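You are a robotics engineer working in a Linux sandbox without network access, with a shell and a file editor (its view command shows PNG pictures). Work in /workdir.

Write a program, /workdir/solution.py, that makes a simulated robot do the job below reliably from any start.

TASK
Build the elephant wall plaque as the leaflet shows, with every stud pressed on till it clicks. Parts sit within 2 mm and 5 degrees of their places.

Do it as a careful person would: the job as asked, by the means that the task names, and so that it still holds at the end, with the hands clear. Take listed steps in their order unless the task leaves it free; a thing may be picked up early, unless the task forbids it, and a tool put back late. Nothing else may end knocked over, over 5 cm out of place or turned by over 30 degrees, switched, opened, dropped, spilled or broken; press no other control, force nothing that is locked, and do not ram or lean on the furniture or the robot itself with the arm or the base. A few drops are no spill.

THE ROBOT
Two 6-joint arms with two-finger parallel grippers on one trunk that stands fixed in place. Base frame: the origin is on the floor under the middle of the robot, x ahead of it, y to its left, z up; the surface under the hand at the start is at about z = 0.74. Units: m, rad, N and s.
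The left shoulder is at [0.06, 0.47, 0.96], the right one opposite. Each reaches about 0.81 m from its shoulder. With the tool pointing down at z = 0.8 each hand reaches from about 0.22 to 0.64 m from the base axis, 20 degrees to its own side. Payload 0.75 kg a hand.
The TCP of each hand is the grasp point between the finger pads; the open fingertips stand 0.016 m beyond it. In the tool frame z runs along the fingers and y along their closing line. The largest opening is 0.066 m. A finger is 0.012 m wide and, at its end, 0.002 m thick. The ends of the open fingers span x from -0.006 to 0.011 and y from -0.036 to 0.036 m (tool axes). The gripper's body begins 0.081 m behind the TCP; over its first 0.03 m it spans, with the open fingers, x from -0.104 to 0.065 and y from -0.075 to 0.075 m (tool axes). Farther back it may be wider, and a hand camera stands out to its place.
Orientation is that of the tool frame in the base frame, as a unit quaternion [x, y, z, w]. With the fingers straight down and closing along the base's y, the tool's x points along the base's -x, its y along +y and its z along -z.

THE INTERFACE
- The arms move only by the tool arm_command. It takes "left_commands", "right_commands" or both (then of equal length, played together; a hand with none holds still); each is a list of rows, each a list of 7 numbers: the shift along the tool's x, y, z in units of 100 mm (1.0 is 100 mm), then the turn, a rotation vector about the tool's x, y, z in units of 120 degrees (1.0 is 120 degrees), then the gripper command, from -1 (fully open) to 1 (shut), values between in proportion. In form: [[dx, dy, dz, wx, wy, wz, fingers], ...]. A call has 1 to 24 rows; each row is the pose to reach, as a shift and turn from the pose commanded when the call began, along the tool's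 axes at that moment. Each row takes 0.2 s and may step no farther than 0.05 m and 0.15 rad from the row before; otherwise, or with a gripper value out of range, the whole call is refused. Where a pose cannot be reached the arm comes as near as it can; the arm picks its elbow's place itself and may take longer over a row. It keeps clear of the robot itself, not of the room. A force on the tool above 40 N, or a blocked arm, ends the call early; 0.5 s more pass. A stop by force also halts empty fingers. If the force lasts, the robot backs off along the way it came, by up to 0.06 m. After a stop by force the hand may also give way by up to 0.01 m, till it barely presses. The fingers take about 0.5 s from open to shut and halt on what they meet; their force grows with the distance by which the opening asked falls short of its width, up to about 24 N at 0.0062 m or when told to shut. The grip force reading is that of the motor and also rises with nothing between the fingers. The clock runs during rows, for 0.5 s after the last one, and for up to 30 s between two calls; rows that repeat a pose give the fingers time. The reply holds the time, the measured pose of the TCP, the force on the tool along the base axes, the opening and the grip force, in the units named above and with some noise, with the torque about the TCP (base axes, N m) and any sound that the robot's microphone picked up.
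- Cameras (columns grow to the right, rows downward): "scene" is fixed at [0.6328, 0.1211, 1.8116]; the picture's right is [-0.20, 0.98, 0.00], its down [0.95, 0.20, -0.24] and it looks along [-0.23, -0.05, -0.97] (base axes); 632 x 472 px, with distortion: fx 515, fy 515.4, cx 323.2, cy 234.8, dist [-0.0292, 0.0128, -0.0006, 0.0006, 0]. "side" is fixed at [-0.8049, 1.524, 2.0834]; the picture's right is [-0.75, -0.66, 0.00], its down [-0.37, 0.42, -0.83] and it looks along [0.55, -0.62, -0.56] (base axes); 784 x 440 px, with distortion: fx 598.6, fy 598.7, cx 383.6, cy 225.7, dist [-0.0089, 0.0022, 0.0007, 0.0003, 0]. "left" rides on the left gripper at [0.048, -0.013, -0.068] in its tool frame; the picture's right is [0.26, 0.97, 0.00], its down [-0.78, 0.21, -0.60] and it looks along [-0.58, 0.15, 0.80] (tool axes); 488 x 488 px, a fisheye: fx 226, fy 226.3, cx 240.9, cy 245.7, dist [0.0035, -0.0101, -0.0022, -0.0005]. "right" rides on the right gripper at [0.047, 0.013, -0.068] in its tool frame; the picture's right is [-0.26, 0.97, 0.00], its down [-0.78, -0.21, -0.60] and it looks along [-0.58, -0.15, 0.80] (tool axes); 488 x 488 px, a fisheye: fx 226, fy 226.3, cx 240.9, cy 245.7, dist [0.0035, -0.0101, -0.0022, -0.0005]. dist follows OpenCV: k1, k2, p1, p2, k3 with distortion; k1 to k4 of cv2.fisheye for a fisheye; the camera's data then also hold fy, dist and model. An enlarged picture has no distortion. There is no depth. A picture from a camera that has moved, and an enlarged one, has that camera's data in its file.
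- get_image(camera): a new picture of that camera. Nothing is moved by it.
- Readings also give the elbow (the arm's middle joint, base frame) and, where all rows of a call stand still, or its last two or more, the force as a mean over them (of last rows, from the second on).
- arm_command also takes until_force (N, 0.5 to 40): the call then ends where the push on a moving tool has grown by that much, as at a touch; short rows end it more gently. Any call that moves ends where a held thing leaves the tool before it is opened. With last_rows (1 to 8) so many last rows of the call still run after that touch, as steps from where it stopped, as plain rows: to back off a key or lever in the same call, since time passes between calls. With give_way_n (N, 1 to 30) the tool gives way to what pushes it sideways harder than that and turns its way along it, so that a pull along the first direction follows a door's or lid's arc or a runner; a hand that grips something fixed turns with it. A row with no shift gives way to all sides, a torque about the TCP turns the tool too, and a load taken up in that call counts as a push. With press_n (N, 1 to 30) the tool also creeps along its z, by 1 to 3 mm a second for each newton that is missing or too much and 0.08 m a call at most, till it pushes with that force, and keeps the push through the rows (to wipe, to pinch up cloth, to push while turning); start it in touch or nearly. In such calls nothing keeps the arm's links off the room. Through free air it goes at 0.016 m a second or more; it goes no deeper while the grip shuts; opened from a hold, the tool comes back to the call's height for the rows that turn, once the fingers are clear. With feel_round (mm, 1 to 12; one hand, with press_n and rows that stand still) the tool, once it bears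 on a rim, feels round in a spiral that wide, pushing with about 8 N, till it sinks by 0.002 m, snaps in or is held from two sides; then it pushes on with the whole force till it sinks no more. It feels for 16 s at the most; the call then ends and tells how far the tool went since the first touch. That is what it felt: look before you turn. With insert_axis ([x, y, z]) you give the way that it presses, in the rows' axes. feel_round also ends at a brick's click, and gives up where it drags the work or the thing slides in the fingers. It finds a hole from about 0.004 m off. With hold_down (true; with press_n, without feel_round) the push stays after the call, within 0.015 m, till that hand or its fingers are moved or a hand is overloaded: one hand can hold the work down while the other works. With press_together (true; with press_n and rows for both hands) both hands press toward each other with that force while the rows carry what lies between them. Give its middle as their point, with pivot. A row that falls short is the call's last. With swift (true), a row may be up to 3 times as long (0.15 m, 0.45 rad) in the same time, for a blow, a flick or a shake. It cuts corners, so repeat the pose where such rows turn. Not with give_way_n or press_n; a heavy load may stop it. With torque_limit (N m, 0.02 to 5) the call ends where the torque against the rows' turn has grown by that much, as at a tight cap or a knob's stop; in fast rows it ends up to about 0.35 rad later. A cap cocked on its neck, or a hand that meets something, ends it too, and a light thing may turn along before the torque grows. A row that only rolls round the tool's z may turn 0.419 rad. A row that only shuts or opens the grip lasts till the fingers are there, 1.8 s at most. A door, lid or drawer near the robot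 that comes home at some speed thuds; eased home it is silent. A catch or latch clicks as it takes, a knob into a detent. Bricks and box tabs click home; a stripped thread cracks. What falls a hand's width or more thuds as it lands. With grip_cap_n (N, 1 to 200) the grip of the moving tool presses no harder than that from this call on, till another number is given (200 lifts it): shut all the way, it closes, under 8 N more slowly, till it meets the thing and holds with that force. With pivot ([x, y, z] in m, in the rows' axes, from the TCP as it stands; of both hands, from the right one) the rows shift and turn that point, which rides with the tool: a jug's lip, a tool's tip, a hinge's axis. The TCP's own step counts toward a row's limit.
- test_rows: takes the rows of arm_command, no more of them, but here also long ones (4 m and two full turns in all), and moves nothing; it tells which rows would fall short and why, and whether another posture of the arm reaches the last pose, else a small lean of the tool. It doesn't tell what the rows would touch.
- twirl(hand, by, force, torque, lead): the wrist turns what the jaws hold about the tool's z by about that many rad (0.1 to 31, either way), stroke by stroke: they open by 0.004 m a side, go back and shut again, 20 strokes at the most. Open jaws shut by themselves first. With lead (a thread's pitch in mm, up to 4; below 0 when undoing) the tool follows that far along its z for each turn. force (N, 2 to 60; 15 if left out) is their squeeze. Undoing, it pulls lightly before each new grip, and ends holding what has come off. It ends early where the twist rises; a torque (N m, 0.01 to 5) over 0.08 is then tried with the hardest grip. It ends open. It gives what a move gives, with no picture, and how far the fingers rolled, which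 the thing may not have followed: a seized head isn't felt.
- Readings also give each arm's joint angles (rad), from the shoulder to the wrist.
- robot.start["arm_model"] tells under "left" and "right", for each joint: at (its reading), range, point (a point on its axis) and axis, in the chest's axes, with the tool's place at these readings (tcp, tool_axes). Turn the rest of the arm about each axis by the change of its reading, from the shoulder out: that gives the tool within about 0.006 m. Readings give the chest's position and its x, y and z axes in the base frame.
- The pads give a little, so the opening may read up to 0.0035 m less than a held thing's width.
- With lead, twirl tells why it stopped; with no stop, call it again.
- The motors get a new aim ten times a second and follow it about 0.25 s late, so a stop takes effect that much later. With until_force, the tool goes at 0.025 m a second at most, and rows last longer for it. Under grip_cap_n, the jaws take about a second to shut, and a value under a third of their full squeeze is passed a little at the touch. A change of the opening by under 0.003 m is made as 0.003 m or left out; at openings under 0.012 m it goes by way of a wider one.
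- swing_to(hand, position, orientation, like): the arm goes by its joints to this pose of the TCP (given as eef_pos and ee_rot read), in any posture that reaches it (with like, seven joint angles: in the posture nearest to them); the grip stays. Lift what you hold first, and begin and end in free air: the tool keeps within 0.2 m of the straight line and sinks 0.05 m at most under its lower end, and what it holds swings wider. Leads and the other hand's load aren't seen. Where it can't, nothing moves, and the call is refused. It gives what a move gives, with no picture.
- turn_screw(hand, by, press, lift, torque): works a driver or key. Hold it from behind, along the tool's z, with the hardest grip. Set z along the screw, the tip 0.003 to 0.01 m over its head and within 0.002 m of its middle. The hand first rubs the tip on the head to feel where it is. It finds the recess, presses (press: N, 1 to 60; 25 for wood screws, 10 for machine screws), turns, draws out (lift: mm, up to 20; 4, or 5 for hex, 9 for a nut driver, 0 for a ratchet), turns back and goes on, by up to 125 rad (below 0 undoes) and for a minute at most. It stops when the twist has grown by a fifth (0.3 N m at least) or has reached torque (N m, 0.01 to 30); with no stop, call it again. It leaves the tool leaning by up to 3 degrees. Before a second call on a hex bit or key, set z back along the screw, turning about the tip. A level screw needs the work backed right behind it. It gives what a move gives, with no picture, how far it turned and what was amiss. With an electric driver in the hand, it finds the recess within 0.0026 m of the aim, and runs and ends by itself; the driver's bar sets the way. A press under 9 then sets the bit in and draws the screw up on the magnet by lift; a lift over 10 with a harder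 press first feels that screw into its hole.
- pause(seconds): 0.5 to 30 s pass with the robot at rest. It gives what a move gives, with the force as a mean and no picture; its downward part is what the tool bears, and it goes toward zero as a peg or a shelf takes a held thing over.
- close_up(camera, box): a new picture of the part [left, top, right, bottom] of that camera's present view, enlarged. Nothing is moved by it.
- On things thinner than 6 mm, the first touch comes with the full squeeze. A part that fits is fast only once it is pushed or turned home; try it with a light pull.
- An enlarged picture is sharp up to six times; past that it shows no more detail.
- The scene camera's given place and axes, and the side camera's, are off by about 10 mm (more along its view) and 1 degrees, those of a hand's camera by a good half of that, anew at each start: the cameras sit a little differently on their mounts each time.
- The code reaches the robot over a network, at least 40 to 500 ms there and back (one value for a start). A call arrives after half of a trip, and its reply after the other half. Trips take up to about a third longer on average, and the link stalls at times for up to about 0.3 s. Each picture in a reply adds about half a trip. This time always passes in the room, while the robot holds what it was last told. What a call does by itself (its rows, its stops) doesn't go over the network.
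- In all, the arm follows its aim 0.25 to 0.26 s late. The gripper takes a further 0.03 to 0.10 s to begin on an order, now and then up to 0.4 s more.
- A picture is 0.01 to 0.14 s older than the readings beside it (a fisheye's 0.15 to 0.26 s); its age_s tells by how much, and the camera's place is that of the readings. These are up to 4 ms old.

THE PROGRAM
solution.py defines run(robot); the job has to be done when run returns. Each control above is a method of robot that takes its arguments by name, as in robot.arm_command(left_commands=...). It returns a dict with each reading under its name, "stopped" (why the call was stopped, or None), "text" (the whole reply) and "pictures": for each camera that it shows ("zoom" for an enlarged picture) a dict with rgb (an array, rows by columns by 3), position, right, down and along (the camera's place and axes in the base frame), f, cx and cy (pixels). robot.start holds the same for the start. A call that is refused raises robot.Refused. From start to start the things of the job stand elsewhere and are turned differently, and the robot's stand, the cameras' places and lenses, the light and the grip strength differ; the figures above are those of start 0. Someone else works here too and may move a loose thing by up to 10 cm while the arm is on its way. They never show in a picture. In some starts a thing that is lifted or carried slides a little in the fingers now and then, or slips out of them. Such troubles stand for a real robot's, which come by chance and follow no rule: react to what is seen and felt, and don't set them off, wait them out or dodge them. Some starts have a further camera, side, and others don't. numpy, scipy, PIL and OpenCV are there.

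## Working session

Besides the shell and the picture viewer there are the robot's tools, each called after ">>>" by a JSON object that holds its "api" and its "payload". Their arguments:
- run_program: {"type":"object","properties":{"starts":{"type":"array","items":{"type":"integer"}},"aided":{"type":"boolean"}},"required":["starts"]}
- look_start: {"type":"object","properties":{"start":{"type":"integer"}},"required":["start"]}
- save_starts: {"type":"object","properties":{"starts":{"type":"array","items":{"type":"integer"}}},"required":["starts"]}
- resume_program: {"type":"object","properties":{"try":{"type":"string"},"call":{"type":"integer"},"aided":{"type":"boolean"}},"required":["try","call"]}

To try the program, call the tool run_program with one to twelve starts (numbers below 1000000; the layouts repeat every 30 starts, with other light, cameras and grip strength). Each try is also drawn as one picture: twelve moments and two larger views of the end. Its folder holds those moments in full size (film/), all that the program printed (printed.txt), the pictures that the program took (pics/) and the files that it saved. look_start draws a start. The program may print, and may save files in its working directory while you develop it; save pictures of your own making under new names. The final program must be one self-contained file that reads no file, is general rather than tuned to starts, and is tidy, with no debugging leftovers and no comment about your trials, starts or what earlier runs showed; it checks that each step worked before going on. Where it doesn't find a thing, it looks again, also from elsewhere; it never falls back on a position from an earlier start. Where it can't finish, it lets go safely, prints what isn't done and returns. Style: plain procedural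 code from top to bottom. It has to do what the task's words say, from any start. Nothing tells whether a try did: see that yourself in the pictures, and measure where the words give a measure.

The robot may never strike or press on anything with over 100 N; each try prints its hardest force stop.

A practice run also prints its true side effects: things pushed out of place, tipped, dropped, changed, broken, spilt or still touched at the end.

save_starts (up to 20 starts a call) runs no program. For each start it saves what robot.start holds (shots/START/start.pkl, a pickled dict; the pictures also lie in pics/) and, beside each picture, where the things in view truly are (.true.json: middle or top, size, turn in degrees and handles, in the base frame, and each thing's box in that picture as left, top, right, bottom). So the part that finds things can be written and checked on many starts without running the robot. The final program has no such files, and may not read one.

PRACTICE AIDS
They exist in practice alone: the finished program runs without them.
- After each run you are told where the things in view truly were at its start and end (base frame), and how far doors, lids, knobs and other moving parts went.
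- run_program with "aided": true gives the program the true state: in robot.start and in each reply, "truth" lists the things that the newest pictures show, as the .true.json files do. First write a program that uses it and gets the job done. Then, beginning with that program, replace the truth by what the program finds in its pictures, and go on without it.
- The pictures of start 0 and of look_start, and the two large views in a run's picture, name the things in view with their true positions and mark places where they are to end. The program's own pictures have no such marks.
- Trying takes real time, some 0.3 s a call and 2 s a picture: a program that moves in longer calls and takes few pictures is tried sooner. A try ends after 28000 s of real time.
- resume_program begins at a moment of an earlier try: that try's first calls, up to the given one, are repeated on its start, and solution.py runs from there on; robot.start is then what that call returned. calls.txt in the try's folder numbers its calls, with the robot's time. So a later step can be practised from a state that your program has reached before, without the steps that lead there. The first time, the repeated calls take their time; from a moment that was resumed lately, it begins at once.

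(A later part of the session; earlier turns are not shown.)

```bash
cd /workdir && cat src/s5_look.py
```

```text
# ---------------------------------------------------------------- looking

# Stages of fitting, from coarse to fine.
FINE_MARKS = [(0.6, 6), (0.6, 4)]
ANY_MARKS = [(4, 8), (3, 8), (2, 8), (1.4, 8), (1, 8)] + FINE_MARKS
CLOSE_MARKS = [(2, 6), (1, 6), (1, 4)]
OUTLINE = [(3, 10), (2, 6), (1.4, 4)]
RINGS = [(5, 6), (3, 6), (2, 4), (1.5, 3)]
ROUGHLY = (20, 20, 20, 0.05, 0.05, 0.1)             # how far off a first guess at the plaque may be
ASKEW = np.array([6, 6, 6, 0.25, 0.25, 0.15])       # how far off a thing may be after a mishap
ALIKE = np.array([1, 1, 0, 0, 0, 30]) / 15          # scales the gap between two sightings of one thing to under 1
WELL_SEEN = 0.32                                    # a sighting of less merit is only a guess
# The tool's poses over the plaque for calibrating: outward, across, height, roll and lean (degrees).
ROUND = ((-70, 0, 190, 0, 0), (-20, 70, 120, -70, 0), (0, 30, 110, -155, -20), (-90, 20, 130, -20, 10),
         (-20, -30, 100, 10, 20), (-20, -70, 110, 70, 0), (20, -10, 120, 150, -25), (0, 0, 95, 30, -10))


def shoot(robot, arm):
    """A picture from a hand's camera, with the joint angles and the camera's true pose."""
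    picture = robot.get_image(camera=arm["hand"])["pictures"][arm["hand"]]
    picture["q"] = arm["q"] = solve(arm["told"], read_camera(picture) @ inv(arm["mount"]), arm["q"])
    picture["pose"] = tool(arm) @ arm["camera"]
    return picture


def zoom(robot, arm, points):
    """An enlarged picture of these points from a hand's camera."""
    pixels = project(arm["lens"], carry(inv(tool(arm) @ arm["camera"]), points))
    middle = np.clip((pixels.min(0) + pixels.max(0)) / 2, 60, 428)
    half = np.clip(np.ptp(pixels, axis=0).max() / 2 + 10, 42, min(120, middle.min(), 487 - middle.max()))
    picture = robot.close_up(camera=arm["hand"], box=np.r_[middle - half, middle + half].astype(int).tolist())
    picture = picture["pictures"]["zoom"]
    told = forward(arm["told"], arm["q"])[0] @ arm["mount"]
    picture["pose"] = tool(arm) @ arm["camera"] @ inv(told) @ read_camera(picture)
    return picture


def overhead(picture, centre, radius, step):
    """A square of level ground round centre: its points, their pixels and which of them the picture shows."""
    span = np.arange(-radius, radius + step, step)
    points = lifted(np.stack(np.meshgrid(span, span), -1)) + centre
    pixels = project(picture, carry(inv(picture["pose"]), points))
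    return points, pixels, within(picture, pixels)


def summits(scores, least, count):
    """The rows and columns of the highest local maxima."""
    found = np.argwhere((scores >= cv2.dilate(scores, np.ones((13, 13)))) & (scores > least))
    return [tuple(at) for at in sorted(found, key=lambda at: -scores[tuple(at)])[:count]]


def seek_plaque(picture, height):
    """The plaque's pose as told by a teal flower and the red border, or None."""
    points, pixels, shown = overhead(picture, (420, 0, height), 500, 2.0)
    teal, red = (sample(likeness(picture, colour), pixels) * shown for colour in (TEAL, RED))
    teal, red = cv2.blur(teal, (13, 13)), cv2.blur(red, (9, 9)) - cv2.blur(red, (21, 21))
    border, fits = lifted(np.vstack([KIT["plaque"]["dots"][0], (-118, -74)])), []
    for at in summits(teal, 0.08, 6):
        poses = [flat(*points[at], yaw) @ flat(-118, -74) for yaw in np.radians(np.arange(0, 360, 1.5))]
        spots = np.array([carry(T, border) - points[0, 0] for T in poses])[..., :2] / 2
        scores = np.clip(sample(red, spots[:, :-1]), 0, 0.05).mean(1) + 0.1 * sample(teal, spots[:, -1:])[:, 0]
        for k, _ in summits(scores[:, None], 0, 3):
            fits.append(refine(KIT["plaque"], picture, poses[k], ANY_MARKS, (poses[k], ROUGHLY)))
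    best = max(fits, key=lambda fit: fit["count"], default=None)
    dbg("seek plaque", sorted(f["count"] for f in fits)[::-1][:6])  #D
    return flat(*best["T"][:3, 3], yaw_of(best["T"])) if best and best["count"] > 400 else None


def find_plaque(robot):
    """Looks for the plaque with the hands parked, and then from several places above the table."""
    for arm in ARMS.values():
        park(robot, arm)
    height = 753 if WORK["plaque"] is None else WORK["plaque"][2, 3]
    for hand, place, yaw in (("left", (380, 180, 960), -1.4), ("right", (360, -60, 960), 1.4),
                             ("left", (340, 60, 980), 0), ("left", (400, 320, 960), -1.4),
                             ("right", (380, -240, 960), 1.4)):
        take_turn(robot, ARMS[hand])
        move(robot, ARMS[hand], raised(tool(ARMS[hand]), max(0, 900 - tool(ARMS[hand])[2, 3])), leaning(place, yaw))
        found = seek_plaque(shoot(robot, ARMS[hand]), height)
        if found is not None:
            return found
    raise RuntimeError("the plaque isn't to be seen")


def fit_arm(arm, views, tips):
    """Fits the joints' offsets, the camera's mount and the stand's place to views of the plaque and fingertips."""
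    def corrected(x):
        stand = WORK["plaque"] @ twist(x[12:]) @ inv(WORK["plaque"])
        told = arm["told"]
        return dict(told, at=told["at"] - x[:6], points=carry(stand, told["points"]), tool=stand @ told["tool"],
                    axes=told["axes"] @ stand[:3, :3].T), arm["mount"] @ twist(x[6:12])

    def misses(x):
        chain, camera = corrected(x)
        found = [weight @ untwist(inv(forward(chain, q)[0] @ camera @ T) @ WORK["plaque"]) for q, T, weight in views]
        if tips is not None:
            found.append((carry(camera, tips) - TIP)[1:] / 0.1)
        return np.concatenate(found + [x / spread])

    spread = np.r_[[0.05] * 6, [6] * 3, [0.012] * 3, 20, 20, 12, 0.008, 0.008, 0.08]
    result = least_squares(misses, np.zeros(18), x_scale=spread, loss="soft_l1")
    arm["true"], arm["camera"] = corrected(result.x)
    arm["offset"] = norm(result.x[12:14])
    arm["x"] = result.x  #D
    return np.abs(result.fun[:6 * len(views)]).reshape(-1, 6).max(1)


def seek_shifted(picture):
    """The plaque's best fit within 100 mm of where it was.  Its long lines alone would fit at many places."""
    plaque, spots = KIT["plaque"], np.vstack([circle((0, 0), 20 * ring, 6 * ring) for ring in range(1, 6)])
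    starts = [WORK["plaque"] @ flat(*spot) for spot in spots]
    fits = [refine(plaque, picture, T, [(6, 10)] + ANY_MARKS[:2], (T, ROUGHLY)) for T in starts]
    fits.sort(key=lambda fit: -fit["count"])
    return most(refine(plaque, picture, fit["T"], ANY_MARKS, (fit["T"], ROUGHLY)) for fit in fits[:5])


def view_plaque(arm, picture, first=False):
    """How well the plaque fits, and a view for fit_arm: joint angles, the plaque from the camera and its weight."""
    picture["pose"] = forward(arm["true"], picture["q"])[0] @ arm["camera"]
    fit = refine(KIT["plaque"], picture, WORK["plaque"], ANY_MARKS)
    if first and fit["share"] < 0.65:
        fit = refine(KIT["plaque"], picture, most([fit, seek_shifted(picture)])["T"], ANY_MARKS)
    weight = inv(np.linalg.cholesky(4 * fit["cov"] + np.diag(np.repeat([0.3, 0.001], 3) ** 2)))
    return fit["share"] * (fit["count"] > 250), (picture["q"], inv(picture["pose"]) @ fit["T"], weight)


def view_tips(arm, pictures):
    """Where the point between the open fingertips lies in the camera's frame."""
    sites = np.array([[x, side * (arm["width"] / 2 + 0.14), 0] for side in (1, -1) for x in np.linspace(-2, 5, 12)])
    model = {"colour": BLACK, "rims": sites[None], "outward": -np.sign(sites) * [0, 1, 0]}
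    T, spread, found = pose(DOWN @ np.diag([-1, -1, 1]), TIP), (0.01, 3, 3, 1e-4, 1e-4, 1e-4), []
    for picture in pictures:
        fit = refine(model, dict(picture, pose=arm["camera"]), T, OUTLINE, (T, spread), match_outline)
        if fit["share"] > 0.8:
            found.append(carry(inv(arm["camera"]), fit["T"][:3, 3]))
    return np.median(found, axis=0) if len(found) > 2 else None


def calibrate(robot, arm):
    """Looks at the plaque from a round of poses and learns where the hand truly is."""
    for attempt in range(3):
        arm["true"], arm["camera"] = arm["told"], arm["mount"]
        if attempt:
            WORK["plaque"] = find_plaque(robot)
        take_turn(robot, arm)
        middle, side = WORK["plaque"][:3, 3], np.sign(arm["told"]["points"][1, 1])
        bearing = np.arctan2(*(middle - arm["told"]["points"][1])[1::-1])
        pictures, views, enough = [], [], 0.5 - 0.1 * attempt
        for out, across, height, roll, lean in ROUND:
            place = middle + carry(flat(yaw=bearing), (out, side * across, height))
            goal = drawn_in(arm["true"], leaning(place, bearing + side * np.radians(roll), np.radians(lean)), 570)
            travel(robot, arm, flat(x=min(0, middle[0] + 10 - goal[0, 3])) @ goal)
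            pictures.append(shoot(robot, arm))
            share, view = view_plaque(arm, pictures[-1], not views)
            if share > enough:
                views.append(view)
                fit_arm(arm, views, None)
        seen = [view_plaque(arm, picture) for picture in pictures]
        WORK["plaque"] = WORK["plaque"] @ flat(yaw=np.pi)
        turned = [view_plaque(arm, picture) for picture in pictures]
        dbg("flip", len(views), np.array([[share for share, _ in one] for one in (seen, turned)]).round(2).tolist())  #D
        if sum(share for share, _ in turned) > sum(share for share, _ in seen):
            seen = turned
        else:
            WORK["plaque"] = WORK["plaque"] @ flat(yaw=np.pi)
        views = [view for share, view in seen if share > enough]
        if len(views) > 3:
            views = [view for view, miss in zip(views, fit_arm(arm, views, None)) if miss < 3]
        if len(views) >= 6 - attempt and arm["offset"] < 40 * (attempt + 1):
            fit_arm(arm, views, view_tips(arm, pictures))
            dbg("calibrate", arm["hand"], len(views), np.degrees(arm["x"][:6]).round(1), arm["x"][6:9].round(1), arm["x"][12:15].round(1))  #D
            return
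    raise RuntimeError(f"the {arm['hand']} hand's camera can't make out the plaque")


def shift_plaque(T):
    """Takes the plaque to have slid over the table to T, or to T turned by half a turn."""
    change = inv(WORK["plaque"]) @ T
    WORK["plaque"] = WORK["plaque"] @ flat(*change[:2, 3], 0, np.arctan(np.tan(yaw_of(change))))


def watch_plaque(picture, spread=4.0):
    """Measures the plaque anew, within about spread of where it was.  Says whether enough of it is seen there."""
    old = WORK["plaque"]
    prior = (old, np.array([1, 1, 0.4, 0.001, 0.001, 0.008]) * spread)
    fit = most(refine(KIT["plaque"], picture, old, stages, prior) for stages in (FINE_MARKS, ANY_MARKS))
    dbg("plaque", fit["count"], "%.2f" % fit["share"], deg(inv(old) @ fit["T"]), "sd", np.sqrt(np.diag(fit["cov"]))[:3])  #D
    picture["fit"] = ("plaque", fit)  #D
    if spread > 2 and fit["share"] < 0.65:
        other = seek_shifted(picture)
        dbg("shifted", other["count"], "%.2f" % other["share"], deg(inv(old) @ other["T"]))  #D
        if other["count"] > 1.3 * fit["count"]:
            if other["count"] > 200 and other["share"] > 0.45:
                shift_plaque(other["T"])
            return False
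    if fit["count"] > 120:
        WORK["plaque"] = fit["T"]
    return fit["count"] > 120


def stencil(model, yaw, step):
    """Weights that sum a thing's own ground and take off a band round it, and its inlay if it has one."""
    half = int(norm(model["edge"], axis=1).max() / step) + 7
    inside = np.zeros((2 * half + 1, 2 * half + 1), np.uint8)
    corners = carry(flat(yaw=yaw), lifted(model["edge"]))[:, :2] / step + half
    cv2.fillPoly(inside, [np.round(16 * corners).astype(np.int32)], 1, shift=4)
    band = cv2.dilate(inside, np.ones((3, 3)), iterations=5) - cv2.dilate(inside, np.ones((3, 3)), iterations=2)
    if not model.get("inlay"):
        return inside / inside.sum() - band / band.sum()
    disc = cv2.circle(np.zeros_like(inside), (half, half), int(model["inlay"] / step), 1, -1)
    return (inside - disc) / (inside - disc).sum() - 0.6 * band / band.sum() - 0.4 * disc / disc.sum()


def rested(picture, kind, point):
    """Slides a point along the line of sight to where a thing's top would be on a part, the plaque or the table."""
    eye, table = picture["pose"][:3, 3], {"kind": "plaque", "T": raised(WORK["plaque"], -9)}
    for ground in fitted()[::-1] + [{"kind": "plaque", "T": WORK["plaque"]}, table]:
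        top = eye + (point - eye) * (ground["T"][2, 3] + KIT[kind]["thick"] - eye[2]) / (point[2] - eye[2])
        if ground is table or ("marks" in KIT[ground["kind"]] and covers(ground, top)):
            return top


def hints(picture, kind, centre, radius):
    """Places within radius of centre that look like this kind of thing: a score and the likeliest poses."""
    model = KIT[kind]
    points, pixels, shown = overhead(picture, (*centre[:2], WORK["plaque"][2, 3] + 1), radius + 50, 1.5)
    like = sample(likeness(picture, model["colour"]), pixels) * shown
    yaws = np.radians(np.arange(0, 360, 10)) if "marks" in model else [0]
    scores = np.array([cv2.filter2D(like, -1, stencil(model, yaw, 1.5)) for yaw in yaws])
    ground = cv2.medianBlur((255 * like.clip(0, 0.45)).astype(np.uint8), 71) / 255
    best = scores.max(0) / (1 - ground) * (norm(points[..., :2] - centre[:2], axis=-1) < radius)
    found = []
    for at in summits(best, 0.25, 8) if "marks" in model else summits(best, 0.12, 14):
        top, likeliest = rested(picture, kind, points[at]), np.argsort(-scores[:, at[0], at[1]])[:4]
        found.append((best[at], [flat(*top, yaws[k]) for k in likeliest]))
    return found


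def by_leaflet(T):
    """Whether a pose lies behind the plaque, where the leaflet's drawings might pass for things."""
    x, y = T[:2, 3] - WORK["plaque"][:2, 3]
    return x > 150 and abs(y) < 200


def credit(kind, T):
    """How far a sighting is to be trusted.  Shadows pass for black, and some sightings weren't borne out before."""
    doubts = sum(other["kind"] == kind and norm(gap(other["T"], T) * ALIKE) < 1 for other in WORK["missed"])
    return (0.55 if KIT[kind]["colour"] == BLACK else 1) / 2 ** doubts


def seek(picture, kinds, centre, radius):
    """The things of these kinds that a picture shows lying flat within radius of centre."""
    spread, found = (8, 8, 4, 0.005, 0.005, 0.2), []
    for kind in kinds:
        for score, poses in hints(picture, kind, centre, radius):
            fit = most(refine(KIT[kind], picture, T, OUTLINE, (T, spread), match_outline) for T in poses)
            T, share = fit["T"], fit["count"] / len(KIT[kind]["outward"])
            twins = [other for other in fitted() if KIT[other["kind"]]["colour"] == KIT[kind]["colour"]]
            merit = share * np.sqrt(score) * credit(kind, T) / (4 if any(covers(t, T[:3, 3], 8) for t in twins) else 1)
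            if share > 0.65 and abs(T[2, 3] - poses[0][2, 3]) < 16 and (merit > 0.65 or not by_leaflet(T)):
                found.append({"kind": kind, "T": T, "merit": merit})
    return found


def inner_edge(model):
    return lifted(model["edge"]) - 3 * model["outward"]


def edge_stencils(model, yaw, half):
    """Weights that sum the edges along a model's top, by the two parts of their doubled angle, and its colour."""
    top, turn, stencils = model["sites"][:, 2] == 0, np.exp(1j * yaw), np.zeros((3, 2 * half + 1, 2 * half + 1))
    sites, across = model["sites"][top], (model["normals"][top] @ [1, 1j, 0] * turn) ** 2
    for layer, points, weights in zip(stencils, (sites, sites, inner_edge(model)), (across.real, across.imag, 1)):
        spots = points @ [1, 1j, 0] * turn + (half + 0.5) * (1 + 1j)
        np.add.at(layer, (spots.imag.astype(int), spots.real.astype(int)), weights / len(spots))
    return stencils


def edge_hints(picture, kind, centre, radius):
    """Places where a part would lie along edges that no fitted part explains: a score, the kind and a pose."""
    model, yaws, found = KIT[kind], np.radians(np.arange(0, 360, 6)), []
    half, free = int(norm(model["edge"], axis=1).max()) + 6, np.ones(picture["rgb"].shape[:2], np.float32)
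    for other in fitted():
        rims = project(picture, carry(inv(picture["pose"]) @ other["T"], KIT[other["kind"]]["rims"]))
        cv2.polylines(free, list(rims.astype(np.int32)), True, 0.3, 4)
    for ground in (-6, 8):
        level = (*centre[:2], WORK["plaque"][2, 3] + ground + model["thick"])
        points, pixels, shown = overhead(picture, level, radius + half, 1.0)
        down, right = np.gradient(np.sqrt(sample(blurred(picture, 0.5), pixels).clip(0) + 8), axis=(0, 1))
        edges = ((right + 1j * down) ** 2).sum(-1)
        edges = edges / (np.abs(edges) + 0.02) * sample(free, pixels) * shown
        like = (sample(likeness(picture, model["colour"]), pixels) * shown - 0.45).clip(0, 0.25) * 4
        sums = (map(cv2.filter2D, (edges.real, edges.imag, like), [-1] * 3, edge_stencils(model, yaw, half))
                for yaw in yaws)
        scores = np.array([cv2.GaussianBlur(real + imag, (0, 0), 0.7) * inside for real, imag, inside in sums])
        best = scores.max(0) * (norm(points[..., :2] - centre[:2], axis=-1) < radius)
        found += [(best[at], kind, flat(*rested(picture, kind, points[at]), yaws[scores[:, at[0], at[1]].argmax()]))
                  for at in summits(best, 0.25, 4)]
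    return found


def seek_dropped(robot, arm, picture, kind, centre, radius):
    """Finds a part that has fallen, whichever way it lies and whatever on: by its edges, then in enlargements."""
    found, seen = [], [thing["T"] for thing in WORK["loose"] if thing["merit"] > WELL_SEEN]
    hinted = [hint for form in KIT if form.endswith(kind) for hint in edge_hints(picture, form, centre, radius)]
    for score, form, T in sorted(hinted, key=lambda hint: -hint[0] * credit(*hint[1:])):
        if len(found) < 4 and all(norm(gap(other, T)[:2]) > 12 for other in seen):
            seen.append(T)
            closer = zoom(robot, arm, carry(T, KIT[form]["rims"][0]))
            fit = most(fit_closely(KIT[form], [closer], start, ASKEW, start) for start in (T, T @ flat(yaw=np.pi)))
            pixels = project(closer, carry(inv(closer["pose"]) @ fit["T"], inner_edge(KIT[form])))
            painted = np.percentile(sample(likeness(closer, KIT[form]["colour"]), pixels[None]), 30)
            closer["fit"] = (form, fit); dbg("DROPPED?", form, "score %.2f share %.2f count %d painted %.2f" % (score, fit["share"], fit["count"], painted), deg(fit["T"]))  #D
            merit = np.sqrt(score) * fit["share"] * credit(form, fit["T"])
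            found.append({"kind": form, "T": fit["T"], "merit": merit * (painted > 0.6) * (fit["share"] > 0.55)})
    return [thing for thing in sorted(found, key=lambda thing: -thing["merit"])[:1] if thing["merit"]]


def rim_near(picture, thing):
    """Points round a thing where the grey edge of a large patch borders on the table's wood: a tray's rim."""
    radius = norm(KIT[thing["kind"]]["edge"], axis=1).max() + 40
    points, pixels, shown = overhead(picture, thing["T"][:3, 3], radius, 1.5)
    rgb = sample(blurred(picture, 0.5), pixels)
    light = shown * rgb.max(-1) / np.percentile(rgb.max(-1), 70)
    woody, free = sample(likeness(picture, WOOD), pixels) > 0.5, np.ones(shown.shape, np.uint8)
    for other in WORK["loose"]:
        cv2.fillPoly(free, [((outline_of(other) - points[0, 0])[:, :2] / 1.5).astype(np.int32)], 0)
    wood, rest = (cv2.morphologyEx((mask & (light > 0.35)).astype(np.uint8), cv2.MORPH_OPEN, np.ones((8, 8)))
                  for mask in (woody & free, cv2.blur(1.0 * woody, (5, 5)) < 0.55))
    grey = (np.ptp(rgb, axis=-1) < 0.2 * rgb.max(-1)) & (light > 0.55)
    return points[grey & (free & rest & cv2.dilate(wood, np.ones((7, 7))) > 0)][::2]


def outline_of(thing):
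    return carry(thing["T"], lifted(KIT[thing["kind"]]["edge"]))


def covers(thing, point, margin=0):
    return depth_in(outline_of(thing), point) > -margin


def fitted():
    return [{"kind": kind, "T": WORK["plaque"] @ place, "merit": 9} for kind, place in WORK["fitted"]]


def bears(thing, top):
    """Whether this is a fitted part on which something with its top at that point could lie."""
    return thing["merit"] == 9 and "marks" in KIT[thing["kind"]] and top[2] > thing["T"][2, 3] + 6


def piled(one, other):
    """Whether two loose parts are so plain and so unlike that both are to be believed where they overlap."""
    models = KIT[one["kind"]], KIT[other["kind"]]
    return (models[0]["colour"] != models[1]["colour"] and all("marks" in model for model in models)
            and all(0.6 < thing["merit"] < 9 for thing in (one, other)))


def distinct(things):
    """Of things that would overlap, keeps the likeliest.  A part counts for more than a stud."""
    kept = fitted()
    for thing in sorted(things, key=lambda thing: -thing["merit"] * (1.5 if "marks" in KIT[thing["kind"]] else 1)):
        inner = 0.7 * outline_of(thing)[::4] + 0.3 * thing["T"][:3, 3]
        others = [other for other in kept if not bears(other, thing["T"][:3, 3]) and not piled(thing, other)]
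        if not any(np.mean([covers(other, point) for point in inner]) > 0.3 for other in others):
            kept.append(thing)
    return kept[len(WORK["fitted"]):]


def search(robot, arm, kinds, centre, radius):
    """Adds what the hand sees of these kinds to the loose things.  Studs are too small to tell unless enlarged."""
    picture = shoot(robot, arm)
    studs = [kind for kind in kinds if "radius" in KIT[kind]]
    parts = [kind for kind in kinds if "marks" in KIT[kind]]
    WORK["loose"] = distinct(WORK["loose"] + seek(picture, parts, centre, radius))
    for kind in parts:
        if kind in WORK["dropped"] and lacking(kind):
            WORK["loose"] = distinct(WORK["loose"] + seek_dropped(robot, arm, picture, kind, centre, min(radius, 170)))
    specks = [hint for kind in studs for hint in hints(picture, kind, centre, radius)]
    specks = [poses[0][:3, 3] for _, poses in sorted(specks, key=lambda hint: -hint[0])]
    specks.sort(key=lambda p: p[2] > WORK["plaque"][2, 3] + 15)
    for _ in range(6):
        seen = [thing for thing in WORK["loose"] + fitted() if thing["merit"] > WELL_SEEN]
        specks = [p for p in specks if not any(covers(thing, p, 6) and not bears(thing, p) for thing in seen)]
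        if not specks or not any(lacking(kind) for kind in studs):
            break
        near = np.array([p for p in specks if norm(p - specks[0]) < 100])
        middle = near[0] + np.clip((near.min(0) + near.max(0)) / 2 - near[0], -40, 40)
        closer = zoom(robot, arm, middle + lifted(circle((0, 0), 70)))
        WORK["loose"] = distinct(WORK["loose"] + seek(closer, studs, middle, 80))
        specks = [p for p in specks if norm((p - middle)[:2]) > 60]


def known(kind):
    """How many loose things of this kind have been seen well."""
    return sum(thing["kind"].endswith(kind) and thing["merit"] > WELL_SEEN for thing in WORK["loose"])


def needed(kind):
    """How many things of this kind are yet to be fitted."""
    return [step[0] for step in STEPS[len(WORK["fitted"]):]].count(kind)


def lacking(kind):
    return known(kind) < needed(kind)


def survey(robot, arm, strips, x=420):
    """Looks over strips of the table on an arm's side of the plaque for the things that aren't known."""
    side = np.sign(arm["told"]["points"][1, 1])
    for strip in strips:
        kinds = [kind for kind in KIT if lacking(kind)]
        if kinds:
            take_turn(robot, arm)
            place = (x, WORK["plaque"][1, 3] + side * strip, WORK["plaque"][2, 3] + 190)
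            travel(robot, arm, drawn_in(arm["true"], leaning(place, -side * 1.5)))
            search(robot, arm, kinds, tool(arm)[:3, 3], 380)
            dbg("survey", arm["hand"], strip, " ".join("%s%.2f" % (t["kind"][:3], t["merit"]) for t in WORK["loose"]))  #D


def fit_closely(model, zooms, T, spread, rough):
    """Fits a thing's marks or rings.  A poor fit is tried from other starts, and at last with the thing askew."""
    marked = "marks" in model
    matcher, stages = (match, CLOSE_MARKS) if marked else (match_rings, RINGS)
    turns = np.array([1, 1, 1, 1, 1, 1e-3 if "radius" in model else 1])
    starts = [(rough, stages)]
    if "radius" not in model:
        starts += [(T, stages[1:]), (T, [(4, 8), (3, 6)] + stages)]
    fit = most(refine(model, zooms, *start, (T, turns * spread), matcher) for start in starts)
    for spot in np.vstack([circle((0, 0), radius, 6 * radius) for radius in ([2] if marked else [1, 2, 3, 4])]):
        if fit["share"] < 0.78:
            fit = most([fit, refine(model, zooms, T @ flat(*spot), stages, (T, turns * spread), matcher)])
    askew, prior, foot = fit, (T, turns * ASKEW), flat(z=-model["thick"])
    stages = [(8, 12), (6, 8), (3, 8)][:2 + marked] + stages
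    for scatter in np.random.default_rng(0).normal(size=(16 if marked else 100, 6)):
        if askew["share"] < 0.7 or (askew is not fit and askew["share"] < 0.8):
            start = T @ foot @ twist(scatter * prior[1] * np.repeat([0.3, 1], 3)) @ inv(foot)
            if marked:
                start = refine(model, zooms, start, [(8, 10), (5, 8), (3, 6)], prior, match_outline)["T"]
            askew = most([askew, refine(model, zooms, start, stages, prior, matcher)])
    return askew if askew["count"] > 1.25 * fit["count"] and askew["share"] > 0.62 else fit


def measure(robot, arm, picture, kind, T, spread):
    """Fits a thing near the pose T in a picture and then in enlargements.  Returns its pose, or None."""
    model = KIT[kind]
    prior = (T, np.r_[spread[:5], 1e-4] if "radius" in model else spread)
    fit = refine(model, picture, T, OUTLINE, prior, match_outline)
    rims = carry(fit["T"] if fit["share"] > 0.4 else T, model["rims"].reshape(-1, 3))
    pixels = project(picture, carry(inv(picture["pose"]), rims))
    aside = norm(pixels - 243, axis=1)
    rims, pixels = (points[aside < max(165, aside.min() + 50)] for points in (rims, pixels))
    along = pixels[:, np.ptp(pixels, axis=0).argmax()]
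    halves = along > (along.min() + along.max()) / 2
    zooms = [zoom(robot, arm, points) for points in ([rims[halves], rims[~halves]] if np.ptp(along) > 200 else [rims])]
    fit = most(refine(model, zooms, start, [(6, 8), (3, 6), (2, 4)], prior, match_outline) for start in (T, fit["T"]))
    dbg("measure", kind, "outline", fit["count"], "%.2f" % fit["share"], deg(inv(T) @ fit["T"]))  #D
    zooms[-1]["asked"] = (kind, T, spread, fit["T"], len(zooms))  #D
    fit = fit_closely(model, zooms, T, np.array(spread), fit["T"])
    DBG[-1] += " lines %d %.2f %s" % (fit["count"], fit["share"], deg(inv(T) @ fit["T"]))  #D
    for z in zooms: z["fit"] = (kind, dict(fit, good=fit.get("good", []) if len(zooms) == 1 else []))  #D
    sure = fit["share"] > (0.35 if "marks" in model else 0.55) and fit["count"] > 0.25 * len(model["sites"])
    return fit["T"] if sure else None
```

```bash
cd /workdir && cat src/s4_move.py src/s6_plan.py
```

```text
# ---------------------------------------------------------------- moving

ARMS = {}       # for each hand: its chain as told and as calibrated, its camera, its readings and its last command
SHUNNED = {}    # for a kind of thing and a hand: an added cost for each grasp, after a trouble
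WORK = {
    "plaque": None,             # its pose
    "loose": [],                # the things that are yet to be fitted
    "fitted": [],               # kinds and their places on the plaque
    "clicks": 0,                # how many were heard
    "doubt": None,              # a place that needs another look
    "tried": [],                # places where the held thing couldn't be laid down
    "tipped": [],               # poses in which it couldn't be tipped over
    "missed": [],               # things that a close look didn't bear out
    "dropped": set(),           # the kinds that have fallen out of the fingers
    "vacant": [],               # places off the plaque from which things were taken
    "slides": [],               # how far the hands have slid the plaque, each time
}


def set_up(robot):
    for hand in ("left", "right"):
        chain = read_chain(robot.start, hand)
        lens = robot.start["pictures"][hand]
        mount = inv(read_tool(robot.start, hand)) @ read_camera(lens)
        ARMS[hand] = {"hand": hand, "told": chain, "true": chain, "mount": mount, "camera": mount,
                      "lens": lens, "opening": 66, "way": np.zeros(6), "load": None, "thing": None}
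    note(robot.start)
    for arm in ARMS.values():
        arm["aim"] = arm["q"] + sag(arm, arm["q"])[0]
    for model in KIT.values():
        if "marks" in model:
            prepare(model)


def note(reply):
    """Keeps a reply's readings.  The joint angles are coarse, so the tool's pose is blended into them."""
    for hand, arm in ARMS.items():
        q = np.array(reply[hand + "_joint angles"])[JOINTS]
        T, jacobian = forward(arm["told"], q)
        weights = 0.0007 / np.repeat([0.1, 0.0008], 3)
        rows, misses = jacobian * weights[:, None], gap(T, read_tool(reply, hand)) * weights
        arm["q"] = q + np.linalg.solve(rows.T @ rows + np.eye(6), rows.T @ misses)
        arm["width"], arm["push"] = 1000 * reply[hand + "_gripper_width"], reply[hand + "_ft_force"][2]
    WORK["clicks"] += any(sound in str(reply.get("heard", "")) for sound in ("snap", "click"))
    if reply.get("heard"): dbg("HEARD", reply["heard"])  #D


def tool(arm):
    return forward(arm["true"], arm["q"])[0]


def sag(arm, q):
    """How far each joint's command has to lie beyond q for the arm's weight, and how far for its friction."""
    lever = -forward(arm["told"], q)[1][2, 1] / 500
    return (np.array([0, 9.8 - 29.4 * lever, -9, 0, 0, 0]) / 1000,
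            np.array([5.5, 15.2 * lever - 2.8, 7, 2, 2.5, 4.5]) / 1000)


def play(robot, arm, aims):
    """Sends joint commands as rows, split where a step would be too long.  Returns the last reply."""
    path = [arm["aim"]]
    for aim in aims:
        step = gap(forward(arm["told"], path[-1])[0], forward(arm["told"], aim)[0])
        path += list(np.linspace(path[-1], aim, int(max(norm(step[:3]) / 42, norm(step[3:]) / 0.135)) + 2)[1:])
    for first in range(1, len(path), 24):
        base = inv(forward(arm["told"], arm["aim"])[0])
        steps = [untwist(base @ forward(arm["told"], aim)[0]) for aim in path[first:first + 24]]
        rows = [np.r_[v[:3] / 100, v[3:] / np.radians(120), 1 - arm["opening"] / 33] for v in steps]
        reply = robot.arm_command(**{arm["hand"] + "_commands": np.round(rows, 5).tolist()})
        note(reply)
        arm["aim"] = arm["q"] if reply["stopped"] else path[first:first + 24][-1]
        if any("out of reach" in key for key in reply):
            arm["aim"], reply = arm["q"] + sag(arm, arm["q"])[0], dict(reply, stopped="it is out of reach")
        if reply["stopped"]:
            dbg("STOPPED", reply["stopped"])  #D
            break
    return reply


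def move(robot, arm, *goals, rest=3):
    """Takes the tool along straight lines through these poses, and lets it come to rest."""
    path, aims = [arm["q"]], []
    for goal in goals:
        path += line(arm["true"], path[-1], goal)
    for before, q in zip(path, path[1:]):
        arm["way"] = np.clip(arm["way"] + (q - before) / 0.002, -1, 1)
        weight, friction = sag(arm, q)
        aims.append(q + weight + arm["way"] * friction)
    stopped = play(robot, arm, aims + aims[-1:] * rest)["stopped"]
    if stopped or np.abs(arm["q"] - path[-1]).max() > 0.3:
        raise RuntimeError(f"the {arm['hand']} arm didn't get to its goal ({stopped or 'it went astray'})")
    if rest:
        weight, friction = sag(arm, arm["q"])
        slack = np.clip(arm["aim"] - arm["q"] - weight, -friction - 0.008, friction + 0.008)
        arm["aim"] = arm["q"] + weight + 0.6 * slack + 0.4 * arm["way"] * friction


def nudge(robot, arm, shift):
    """Shifts the command without any turn, which the arm follows most truly."""
    count = int(norm(shift) / 8) + 1
    start = forward(arm["told"], arm["aim"])[0]
    shift = start[:3, :3] @ forward(arm["true"], arm["aim"])[0][:3, :3].T @ shift
    aims = [solve(arm["told"], flat(*shift * (k + 1) / count) @ start, arm["aim"]) for k in range(count)]
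    return play(robot, arm, aims + aims[-1:])


def ease(robot, arm):
    """Takes the push off whatever the tool bears on."""
    play(robot, arm, [arm["q"] + sag(arm, arm["q"])[0]] * 2)


def grip(robot, arm, opening):
    arm["opening"] = np.clip(opening, 0, 66)
    return play(robot, arm, [arm["aim"]] * 3)


def sink(robot, arm, goal, point, gates, room, force=7, skid=np.inf):
    """Lowers the tool to goal, or till the push reads force (N) or makes it skid.  Returns the height that is left.

    It steers a point that rides with the tool.  A gate is a height at which something could be met;
    there the point has to be in line to within room."""
    waits = []
    for _ in range(48):
        T, jacobian = forward(arm["true"], arm["q"])
        miss = carry(goal, point) - carry(T, point)
        height, miss = -miss[2], miss * [1, 1, 0]
        TRACE.append("%.1f/%.1f/%.0f" % (height, norm(miss), arm["push"]))  #D
        if height < 0.7 or arm["push"] > force + max(0, stretch(arm["true"], T) - 520) / 25:
            break
        if arm["push"] > 5.5 and norm(miss) > skid and height < max(gates):
            break
        if gates and height < max(gates) - 2:
            miss = miss * max(0, 1 - 0.4 / (norm(miss) + 1e-9))
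        gate = max([gate for gate in gates if gate < height + 1], default=None)
        if gate is None:
            drop = min(height + 0.3, np.clip(stretch(arm["true"], T) / 70, 3.5, 7) if arm["push"] < 5 else 3)
        elif height > gate + 5:
            drop = min(height - gate - 3.5, 7)
        elif norm(miss) > room and waits.count(gate) < 9:
            drop, waits = 0.4 * (height > gate + 1.6), waits + [gate]
        else:
            drop = min(max(height - gate, 0) + 3, height + 0.3)
        across = jacobian[:3, 0] / norm(jacobian[:3, 0])
        shift = np.clip(0.45 * miss, -3, 3) - [0, 0, drop]
        if abs(miss @ across) > 0.25:
            way = np.sign(miss @ across)
            shift += (way - arm["way"][0]) * 0.0039 * jacobian[:3, 0]
            arm["way"][0] = way
        if nudge(robot, arm, shift)["stopped"]:
            raise RuntimeError(f"the {arm['hand']} arm was stopped on its way down")
    dbg("sink s%.0f" % stretch(arm["true"], tool(arm)), " ".join(TRACE)); TRACE.clear()  #D
    return height


def bearing_on(arm, point, forces):
    """How far beyond its place each soft joint has to be commanded for these forces at a point of the tool."""
    T, jacobian = forward(arm["true"], arm["q"])
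    return np.asarray(forces) @ (jacobian[:3] + np.cross(jacobian[3:].T, T[:3, :3] @ point).T) / STIFFNESS


def wriggle(robot, arm, point):
    """Bears lightly on a point of the tool and leans to all sides, so that a hole slips over its pin's bevel."""
    slack = arm["q"] + sag(arm, arm["q"])[0]
    leans = np.vstack([circle((0, 0), 1.6, 14), np.zeros((2, 2))])
    before = carry(tool(arm), point)  #D
    play(robot, arm, list(slack + bearing_on(arm, point, lifted(leans, -10))))
    dbg("wriggle", carry(tool(arm), point) - before, arm["push"])  #D


def press(robot, arm, point, force, depth):
    """Pushes a point of the tool straight down, harder each time, till a click, this force (N) or this depth."""
    clicks, start, slack, sunk = WORK["clicks"], tool(arm), arm["aim"] - arm["q"], 0
    for push in np.arange(4, force + 8, 4):
        aim = solve(arm["true"], raised(start, -sunk), arm["q"]) + slack + bearing_on(arm, point, (0, 0, -push))
        reply = play(robot, arm, [aim] * 2)
        sunk = carry(start, point)[2] - carry(tool(arm), point)[2]
        TRACE.append("%.1f(%.1f,%.1f)%.0fN" % (sunk, *(carry(tool(arm), point) - carry(start, point))[:2], arm["push"]))  #D
        if reply["stopped"] or WORK["clicks"] > clicks or arm["push"] > force or sunk > depth:
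            break
    dbg("press", " ".join(TRACE)); TRACE.clear()  #D
    ease(robot, arm)


def drag(robot, arm, shift):
    """Moves the tool level in small steps, with whatever it bears on.  Stops if it jams."""
    goal = flat(*shift, -0.3) @ tool(arm)
    for _ in range(24):
        miss = gap(tool(arm), goal)[:3]
        TRACE.append("%s%.0f" % (miss.round(), arm["push"]))  #D
        done = miss[:2] @ shift < 2 * norm(shift) or arm["push"] > 21
        if done or nudge(robot, arm, np.clip(0.7 * miss, -4, 4))["stopped"]:
            break
    dbg("drag", " ".join(TRACE)); TRACE.clear()  #D


def travel(robot, arm, goal, rest=3):
    """Goes up, across and down to goal.  A wide turn is made over the near half of the table."""
    start, stops = tool(arm), []
    wide = norm(gap(start, goal)[3:]) > 0.5
    for T in (start, goal):
        T = raised(T, max(0, WORK["plaque"][2, 3] + 62 - carry(T, TIP)[2]))
        stops.append([T, flat(x=(np.clip(T[0, 3], 285, WORK["plaque"][0, 3] - 20) - T[0, 3]) * wide) @ T])
    way = [start] + stops[0] + stops[1][::-1] + [goal]
    move(robot, arm, *[T for before, T in zip(way, way[1:]) if T is goal or norm(gap(before, T)) > 2], rest=rest)


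def flipped(arm):
    return arm["q"][4] < 0 or abs(arm["q"][3]) > 2 or tool(arm)[2, 2] > -0.4


def park(robot, arm):
    """Takes a hand up and back to its own side, out of the other's way.  A wrist that has flipped is swung back."""
    home = leaning(arm["told"]["points"][1] * [1, 0.9, 0] + [240, 0, 950])
    if flipped(arm):
        nudge(robot, arm, np.array([0, 0, 100]))
        note(robot.swing_to(hand=arm["hand"], position=(home[:3, 3] / 1000).tolist(), orientation=[0, 1, 0, 0],
                            like=np.insert(posture(arm["told"], home), 2, 0).tolist()))
        arm["aim"] = posture(arm["told"], home)
    elif norm(gap(tool(arm), home)[:3]) > 30:
        if WORK["plaque"] is None:
            move(robot, arm, home, rest=0)
        else:
            travel(robot, arm, home, rest=0)


def take_turn(robot, arm):
    for other in ARMS.values():
        if other is not arm:
            park(robot, other)


# ---------------------------------------------------------------- choosing a hand and a grip

LEANS = np.radians([-25, -17, -9, 0, 9, 17, 24, 30])
BULK = lifted(box(-104, -45, 65, 45), -81)      # the corners of the gripper's body, in the tool frame
HULL = np.array([(x, side * y, z) for x, y, z in ((-3, 42, 8), (-90, 8, -113), (28, 28, -91)) for side in (1, -1)])
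STAND = np.array([200, 880])                    # the robot keeps the hull ahead of this x or above this z


def pinches(model):
    """Pairs of opposite sides to close on: the middle, the closing line's angle, the width and a cost if unsure."""
    if "radius" in model:
        return [(np.zeros(2), angle, 2 * model["radius"], 0) for angle in np.radians(np.arange(0, 360, 15))]
    (edge, outward), found = walk(model["edge"], 1.0), {}
    outward = np.roll(outward, 1, 0) + outward + np.roll(outward, -1, 0)
    outward /= norm(outward, axis=1)[:, None]
    spans = edge[None] - edge[:, None]
    widths = norm(spans, axis=-1) + 1e-9
    square = np.minimum((spans * outward[None]).sum(-1), -(spans * outward[:, None]).sum(-1)) / widths
    for i, j in np.argwhere((square > 0.975) & (widths > 12) & (widths < 60)):
        middle, angle, half = (edge[i] + edge[j]) / 2, np.arctan2(*spans[i, j][::-1]), widths[i, j] / 2
        along, across = carry(inv(flat(*middle, 0, angle)), lifted(edge))[:, :2].T
        if np.abs(along[(np.abs(across) < 8) & (np.abs(along) < half + 10)]).max() < half + 1:
            touching = [((np.abs(along - side) < 0.7) & (np.abs(across) < 5)).sum() for side in (half, -half)]
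            unsure = sum(3 / min(count, 8) for count in touching) - 0.75 + 60 * (1 - square[i, j])
            key = (round(angle / 0.3), *np.round(middle / 8))
            if key not in found or unsure < found[key][3]:
                found[key] = (middle, angle, 2 * half, unsure)
    return list(found.values())


def grasps(kind):
    """The tool's poses in a thing's frame, with their widths and costs.

    The fingertips stay above its foot, and near its holes, where a rubbing pin can't tip it."""
    model = KIT[kind]
    if "grasps" not in model:
        found = []
        hold = model.get("hold", model["thick"])
        for middle, angle, width, unsure in model.get("pinches") or pinches(model):
            lever = (middle - model["holes"].mean(0)) @ [np.sin(angle), -np.cos(angle)]
            for lean in model.get("leans", LEANS):
                T = leaning((0, 0, 0), angle - np.pi / 2, lean)
                tip = np.r_[middle + 2.5 * T[:2, 2], 2.3 + 6.5 * abs(np.sin(lean)) - hold]
                cost = (lean / (0.27 if lean > 0 else 0.5)) ** 2 + (lever / 14) ** 2 + unsure + max(0, width - 54) / 4
                found.append((pose(T[:3, :3], tip - T[:3, :3] @ TIP), width, cost))
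        model["grasps"] = [np.array(column) for column in zip(*found)]
    return model["grasps"]


def obstacles(but):
    """Points on the upper edges of all that stands on the table, except one thing."""
    pins = [lifted(circle((x, y), 3, 6), z) for x, y, height in PINS.values() for z in np.arange(height, 0, -7)]
    plaque = carry(WORK["plaque"], np.vstack(pins + [lifted(walk(KIT["plaque"]["line"], 5)[0])]))
    return np.vstack([plaque] + [outline_of(thing)[::2] for thing in WORK["loose"] + fitted() if thing is not but])


def elbow_room(poses, widths, points):
    """For each pose of the tool, how far a finger could move outward before the hand touched one of the points."""
    points, back = points[norm(points - poses[:, :3, 3].mean(0), axis=1) < 190], inv(poses).astype(np.float32)
    x, y, z = np.moveaxis(back[:, :3, :3] @ points.T.astype(np.float32) + back[:, :3, 3:], 1, 0)
    up, half = float(TIP[2]) - z, widths[:, None].astype(np.float32) / 2
    beside = (up > -0.8) & (x > -8.5 - 0.15 * up) & (x < 11 + 0.32 * up) & (np.abs(y) > half - 1)
    room = np.where(beside, np.abs(y) - half - 1.5 - 0.4 * up, 30)
    by_body = (z < -74) & (x > -110) & (x < 70) & (np.abs(y) < 80)
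    by_camera = (z < -52) & (x > 15) & (x < 80) & (np.abs(y) < 50)
    return np.where(by_body | by_camera, -1, room).min(1, initial=30)


def reach_costs(arm, poses, weight, margin=1):
    """How hard each pose is for an arm: far out, near a joint's limit or the robot's stand, or past the work."""
    out = poses[:, :3, :3] @ WRIST + poses[:, :3, 3] - arm["true"]["points"][1]
    length = np.maximum(norm(out, axis=1), norm(out + [0, 0, 55 * margin], axis=1))
    forearm, _, bend = wrist_bends(arm["true"], poses)
    x, y, _ = np.einsum("nji,nj->in", poses[:, :3, :3], forearm)
    roll = np.abs(np.arctan2(y, -x))
    shoulder = upper_arm(out) + arm["true"]["at"][1] - arm["told"]["at"][1]
    hull, bulk = (np.einsum("nij,mj->nmi", poses[:, :3, :3], points) + poses[:, None, :3, 3] for points in (HULL, BULK))
    q = posture(arm["true"], drawn_in(arm["true"], leaning(poses[:, :3, 3].mean(0))))
    told = carry(forward(arm["told"], q)[0] @ inv(forward(arm["true"], q)[0]), hull)
    clear = (np.minimum(hull, told)[..., ::2] - STAND).max(2).min(1)
    far = np.maximum(carry(WORK["plaque"], lifted(KIT["plaque"]["line"]))[:, 0].max() - 25, poses[:, 0, 3] + 10)
    past = (bulk[..., 0] - 0.3 * (bulk[..., 2] - WORK["plaque"][2, 3])).max(1) - far
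    cost = (weight * (np.maximum(length - 490, 0) / 46) ** 2 + (np.maximum(past, 0) / 15) ** 2
            + (np.maximum(28 - clear, 0) / 6) ** 2 + np.maximum(roll - 2.5, 0) * 3)
    within_reach = ((length < STRETCH + 5 * (1 - margin)) & (roll < 2.98 - 0.18 * margin) & (bend > BEND + 0.1 * margin)
                    & (shoulder < arm["told"]["range"][1, 1] - 0.02 * margin) & (clear > -8)
                    & (bulk[..., 2].min(1) > WORK["plaque"][2, 3]))
    return np.where(within_reach, cost, np.inf)


def grasp_costs(arm, kind, T, points, weight):
    """The cost of each grasp of a thing that lies at T."""
    poses, widths, _ = grasps(kind)
    costs = reach_costs(arm, T @ poses, weight)
    near = np.isfinite(costs)
    if near.any():
        room = elbow_room(T @ poses[near], widths[near], points)
        costs[near] += np.where(room > 2.5, (np.maximum(10 - room, 0) / 3) ** 2, np.inf)
    return costs


def resting_places(kind, points):
    """Poses on the plaque, or on its first layer of parts, where a thing can be laid down for another grip."""
    model, places = KIT[kind], []
    heights = np.full((400, 400), -9, np.float32)
    for shape, place in [(KIT["plaque"]["line"], flat())] + [(KIT[other]["edge"], at) for other, at in WORK["fitted"]]:
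        cv2.fillPoly(heights, [np.round(carry(place, lifted(shape))[:, :2]).astype(np.int32) + 200], place[2, 3])
    for x, y, z in sorted(carry(inv(WORK["plaque"]), points).tolist(), key=lambda point: point[2]):
        if z > heights[tuple(np.clip([round(y) + 200, round(x) + 200], 0, 399))] + 2:
            cv2.circle(heights, (round(x) + 200, round(y) + 200), 1, z, -1)
    middle = model["edge"].mean(0)
    ground = lifted(np.vstack([(model["edge"][::2] - middle) * share + middle for share in (1, 0.7, 0.35)]))
    for level in (0, THICK):
        free = cv2.distanceTransform((heights < level + 1).astype(np.uint8), cv2.DIST_L2, 3)
        firm = cv2.erode((heights > level - 1).astype(np.uint8), np.ones((5, 5)))
        for x in np.linspace(-132, 132, 19):
            for y in np.linspace(-88, 88, 13):
                for yaw in np.radians(np.arange(0, 360, 30) if "marks" in model else [0]):
                    place = flat(x, y, level + model["thick"], yaw)
                    spots = tuple(np.clip(carry(place, ground)[:, 1::-1].T + 200, 0, 399).astype(int))
                    borne = firm[spots] > 0
                    if (borne.mean() > (0.5 if "marks" in model else 0.97) and free[spots].min() > 7
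                            and norm(ground[borne, :2].mean(0) - middle) < 4):
                        places.append(place)
    return places


def turns_of(kind, place):
    """The poses that are as good as this one: a stud may be turned any way."""
    return [place @ flat(yaw=yaw) for yaw in np.radians([0] if "marks" in KIT[kind] else np.arange(0, 360, 15))]


def cheapest_end(arm, kind, place, points, weight):
    """For each grasp, the least cost of holding a thing at a place on the plaque."""
    costs = grasp_costs(arm, kind, WORK["plaque"] @ place, points, weight)
    if "radius" in KIT[kind]:
        costs = np.tile(costs.reshape(-1, len(LEANS)).min(0), len(costs) // len(LEANS))
    return costs


def taking_costs(arm, thing, points):
    """The cost of each way to pick up a loose thing."""
    kind = thing["kind"]
    return (grasps(kind)[2] + grasp_costs(arm, kind, thing["T"], points, 0.3) + thing.get("rim", 0)
            + SHUNNED.get((kind, arm["hand"]), 0))


def plan(thing, place):
    """The best first leg of a thing's way: cost, arm, grasp, and the place on the plaque where that leg ends."""
    kind, points = thing["kind"], obstacles(thing)
    own = grasps(kind)[2]
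    take = {hand: taking_costs(arm, thing, points) for hand, arm in ARMS.items()}
    give = {hand: cheapest_end(arm, kind, place, points, 1) for hand, arm in ARMS.items()}
    options = [(take[hand] + give[hand], hand, place) for hand in ARMS]
    if min(costs.min() for costs, _, _ in options) > 5:
        rests = resting_places(kind, points)
        shoulders = [arm["true"]["points"][1] for arm in ARMS.values()]
        rests.sort(key=lambda rest: norm((WORK["plaque"] @ rest)[:3, 3] - shoulders, axis=1).max())
        for rest in rests[:60] + rests[60::len(rests) // 40 + 1]:
            there = {hand: cheapest_end(arm, kind, rest, points, 0.3) for hand, arm in ARMS.items()}
            second = min((own + there[hand] + give[hand]).min() for hand in ARMS)
            options += [(take[hand] + there[hand] + second + 3, hand, rest) for hand in ARMS]
    costs, hand, end = min(options, key=lambda option: option[0].min())
    return costs.min(), ARMS[hand], costs.argmin(), end
```

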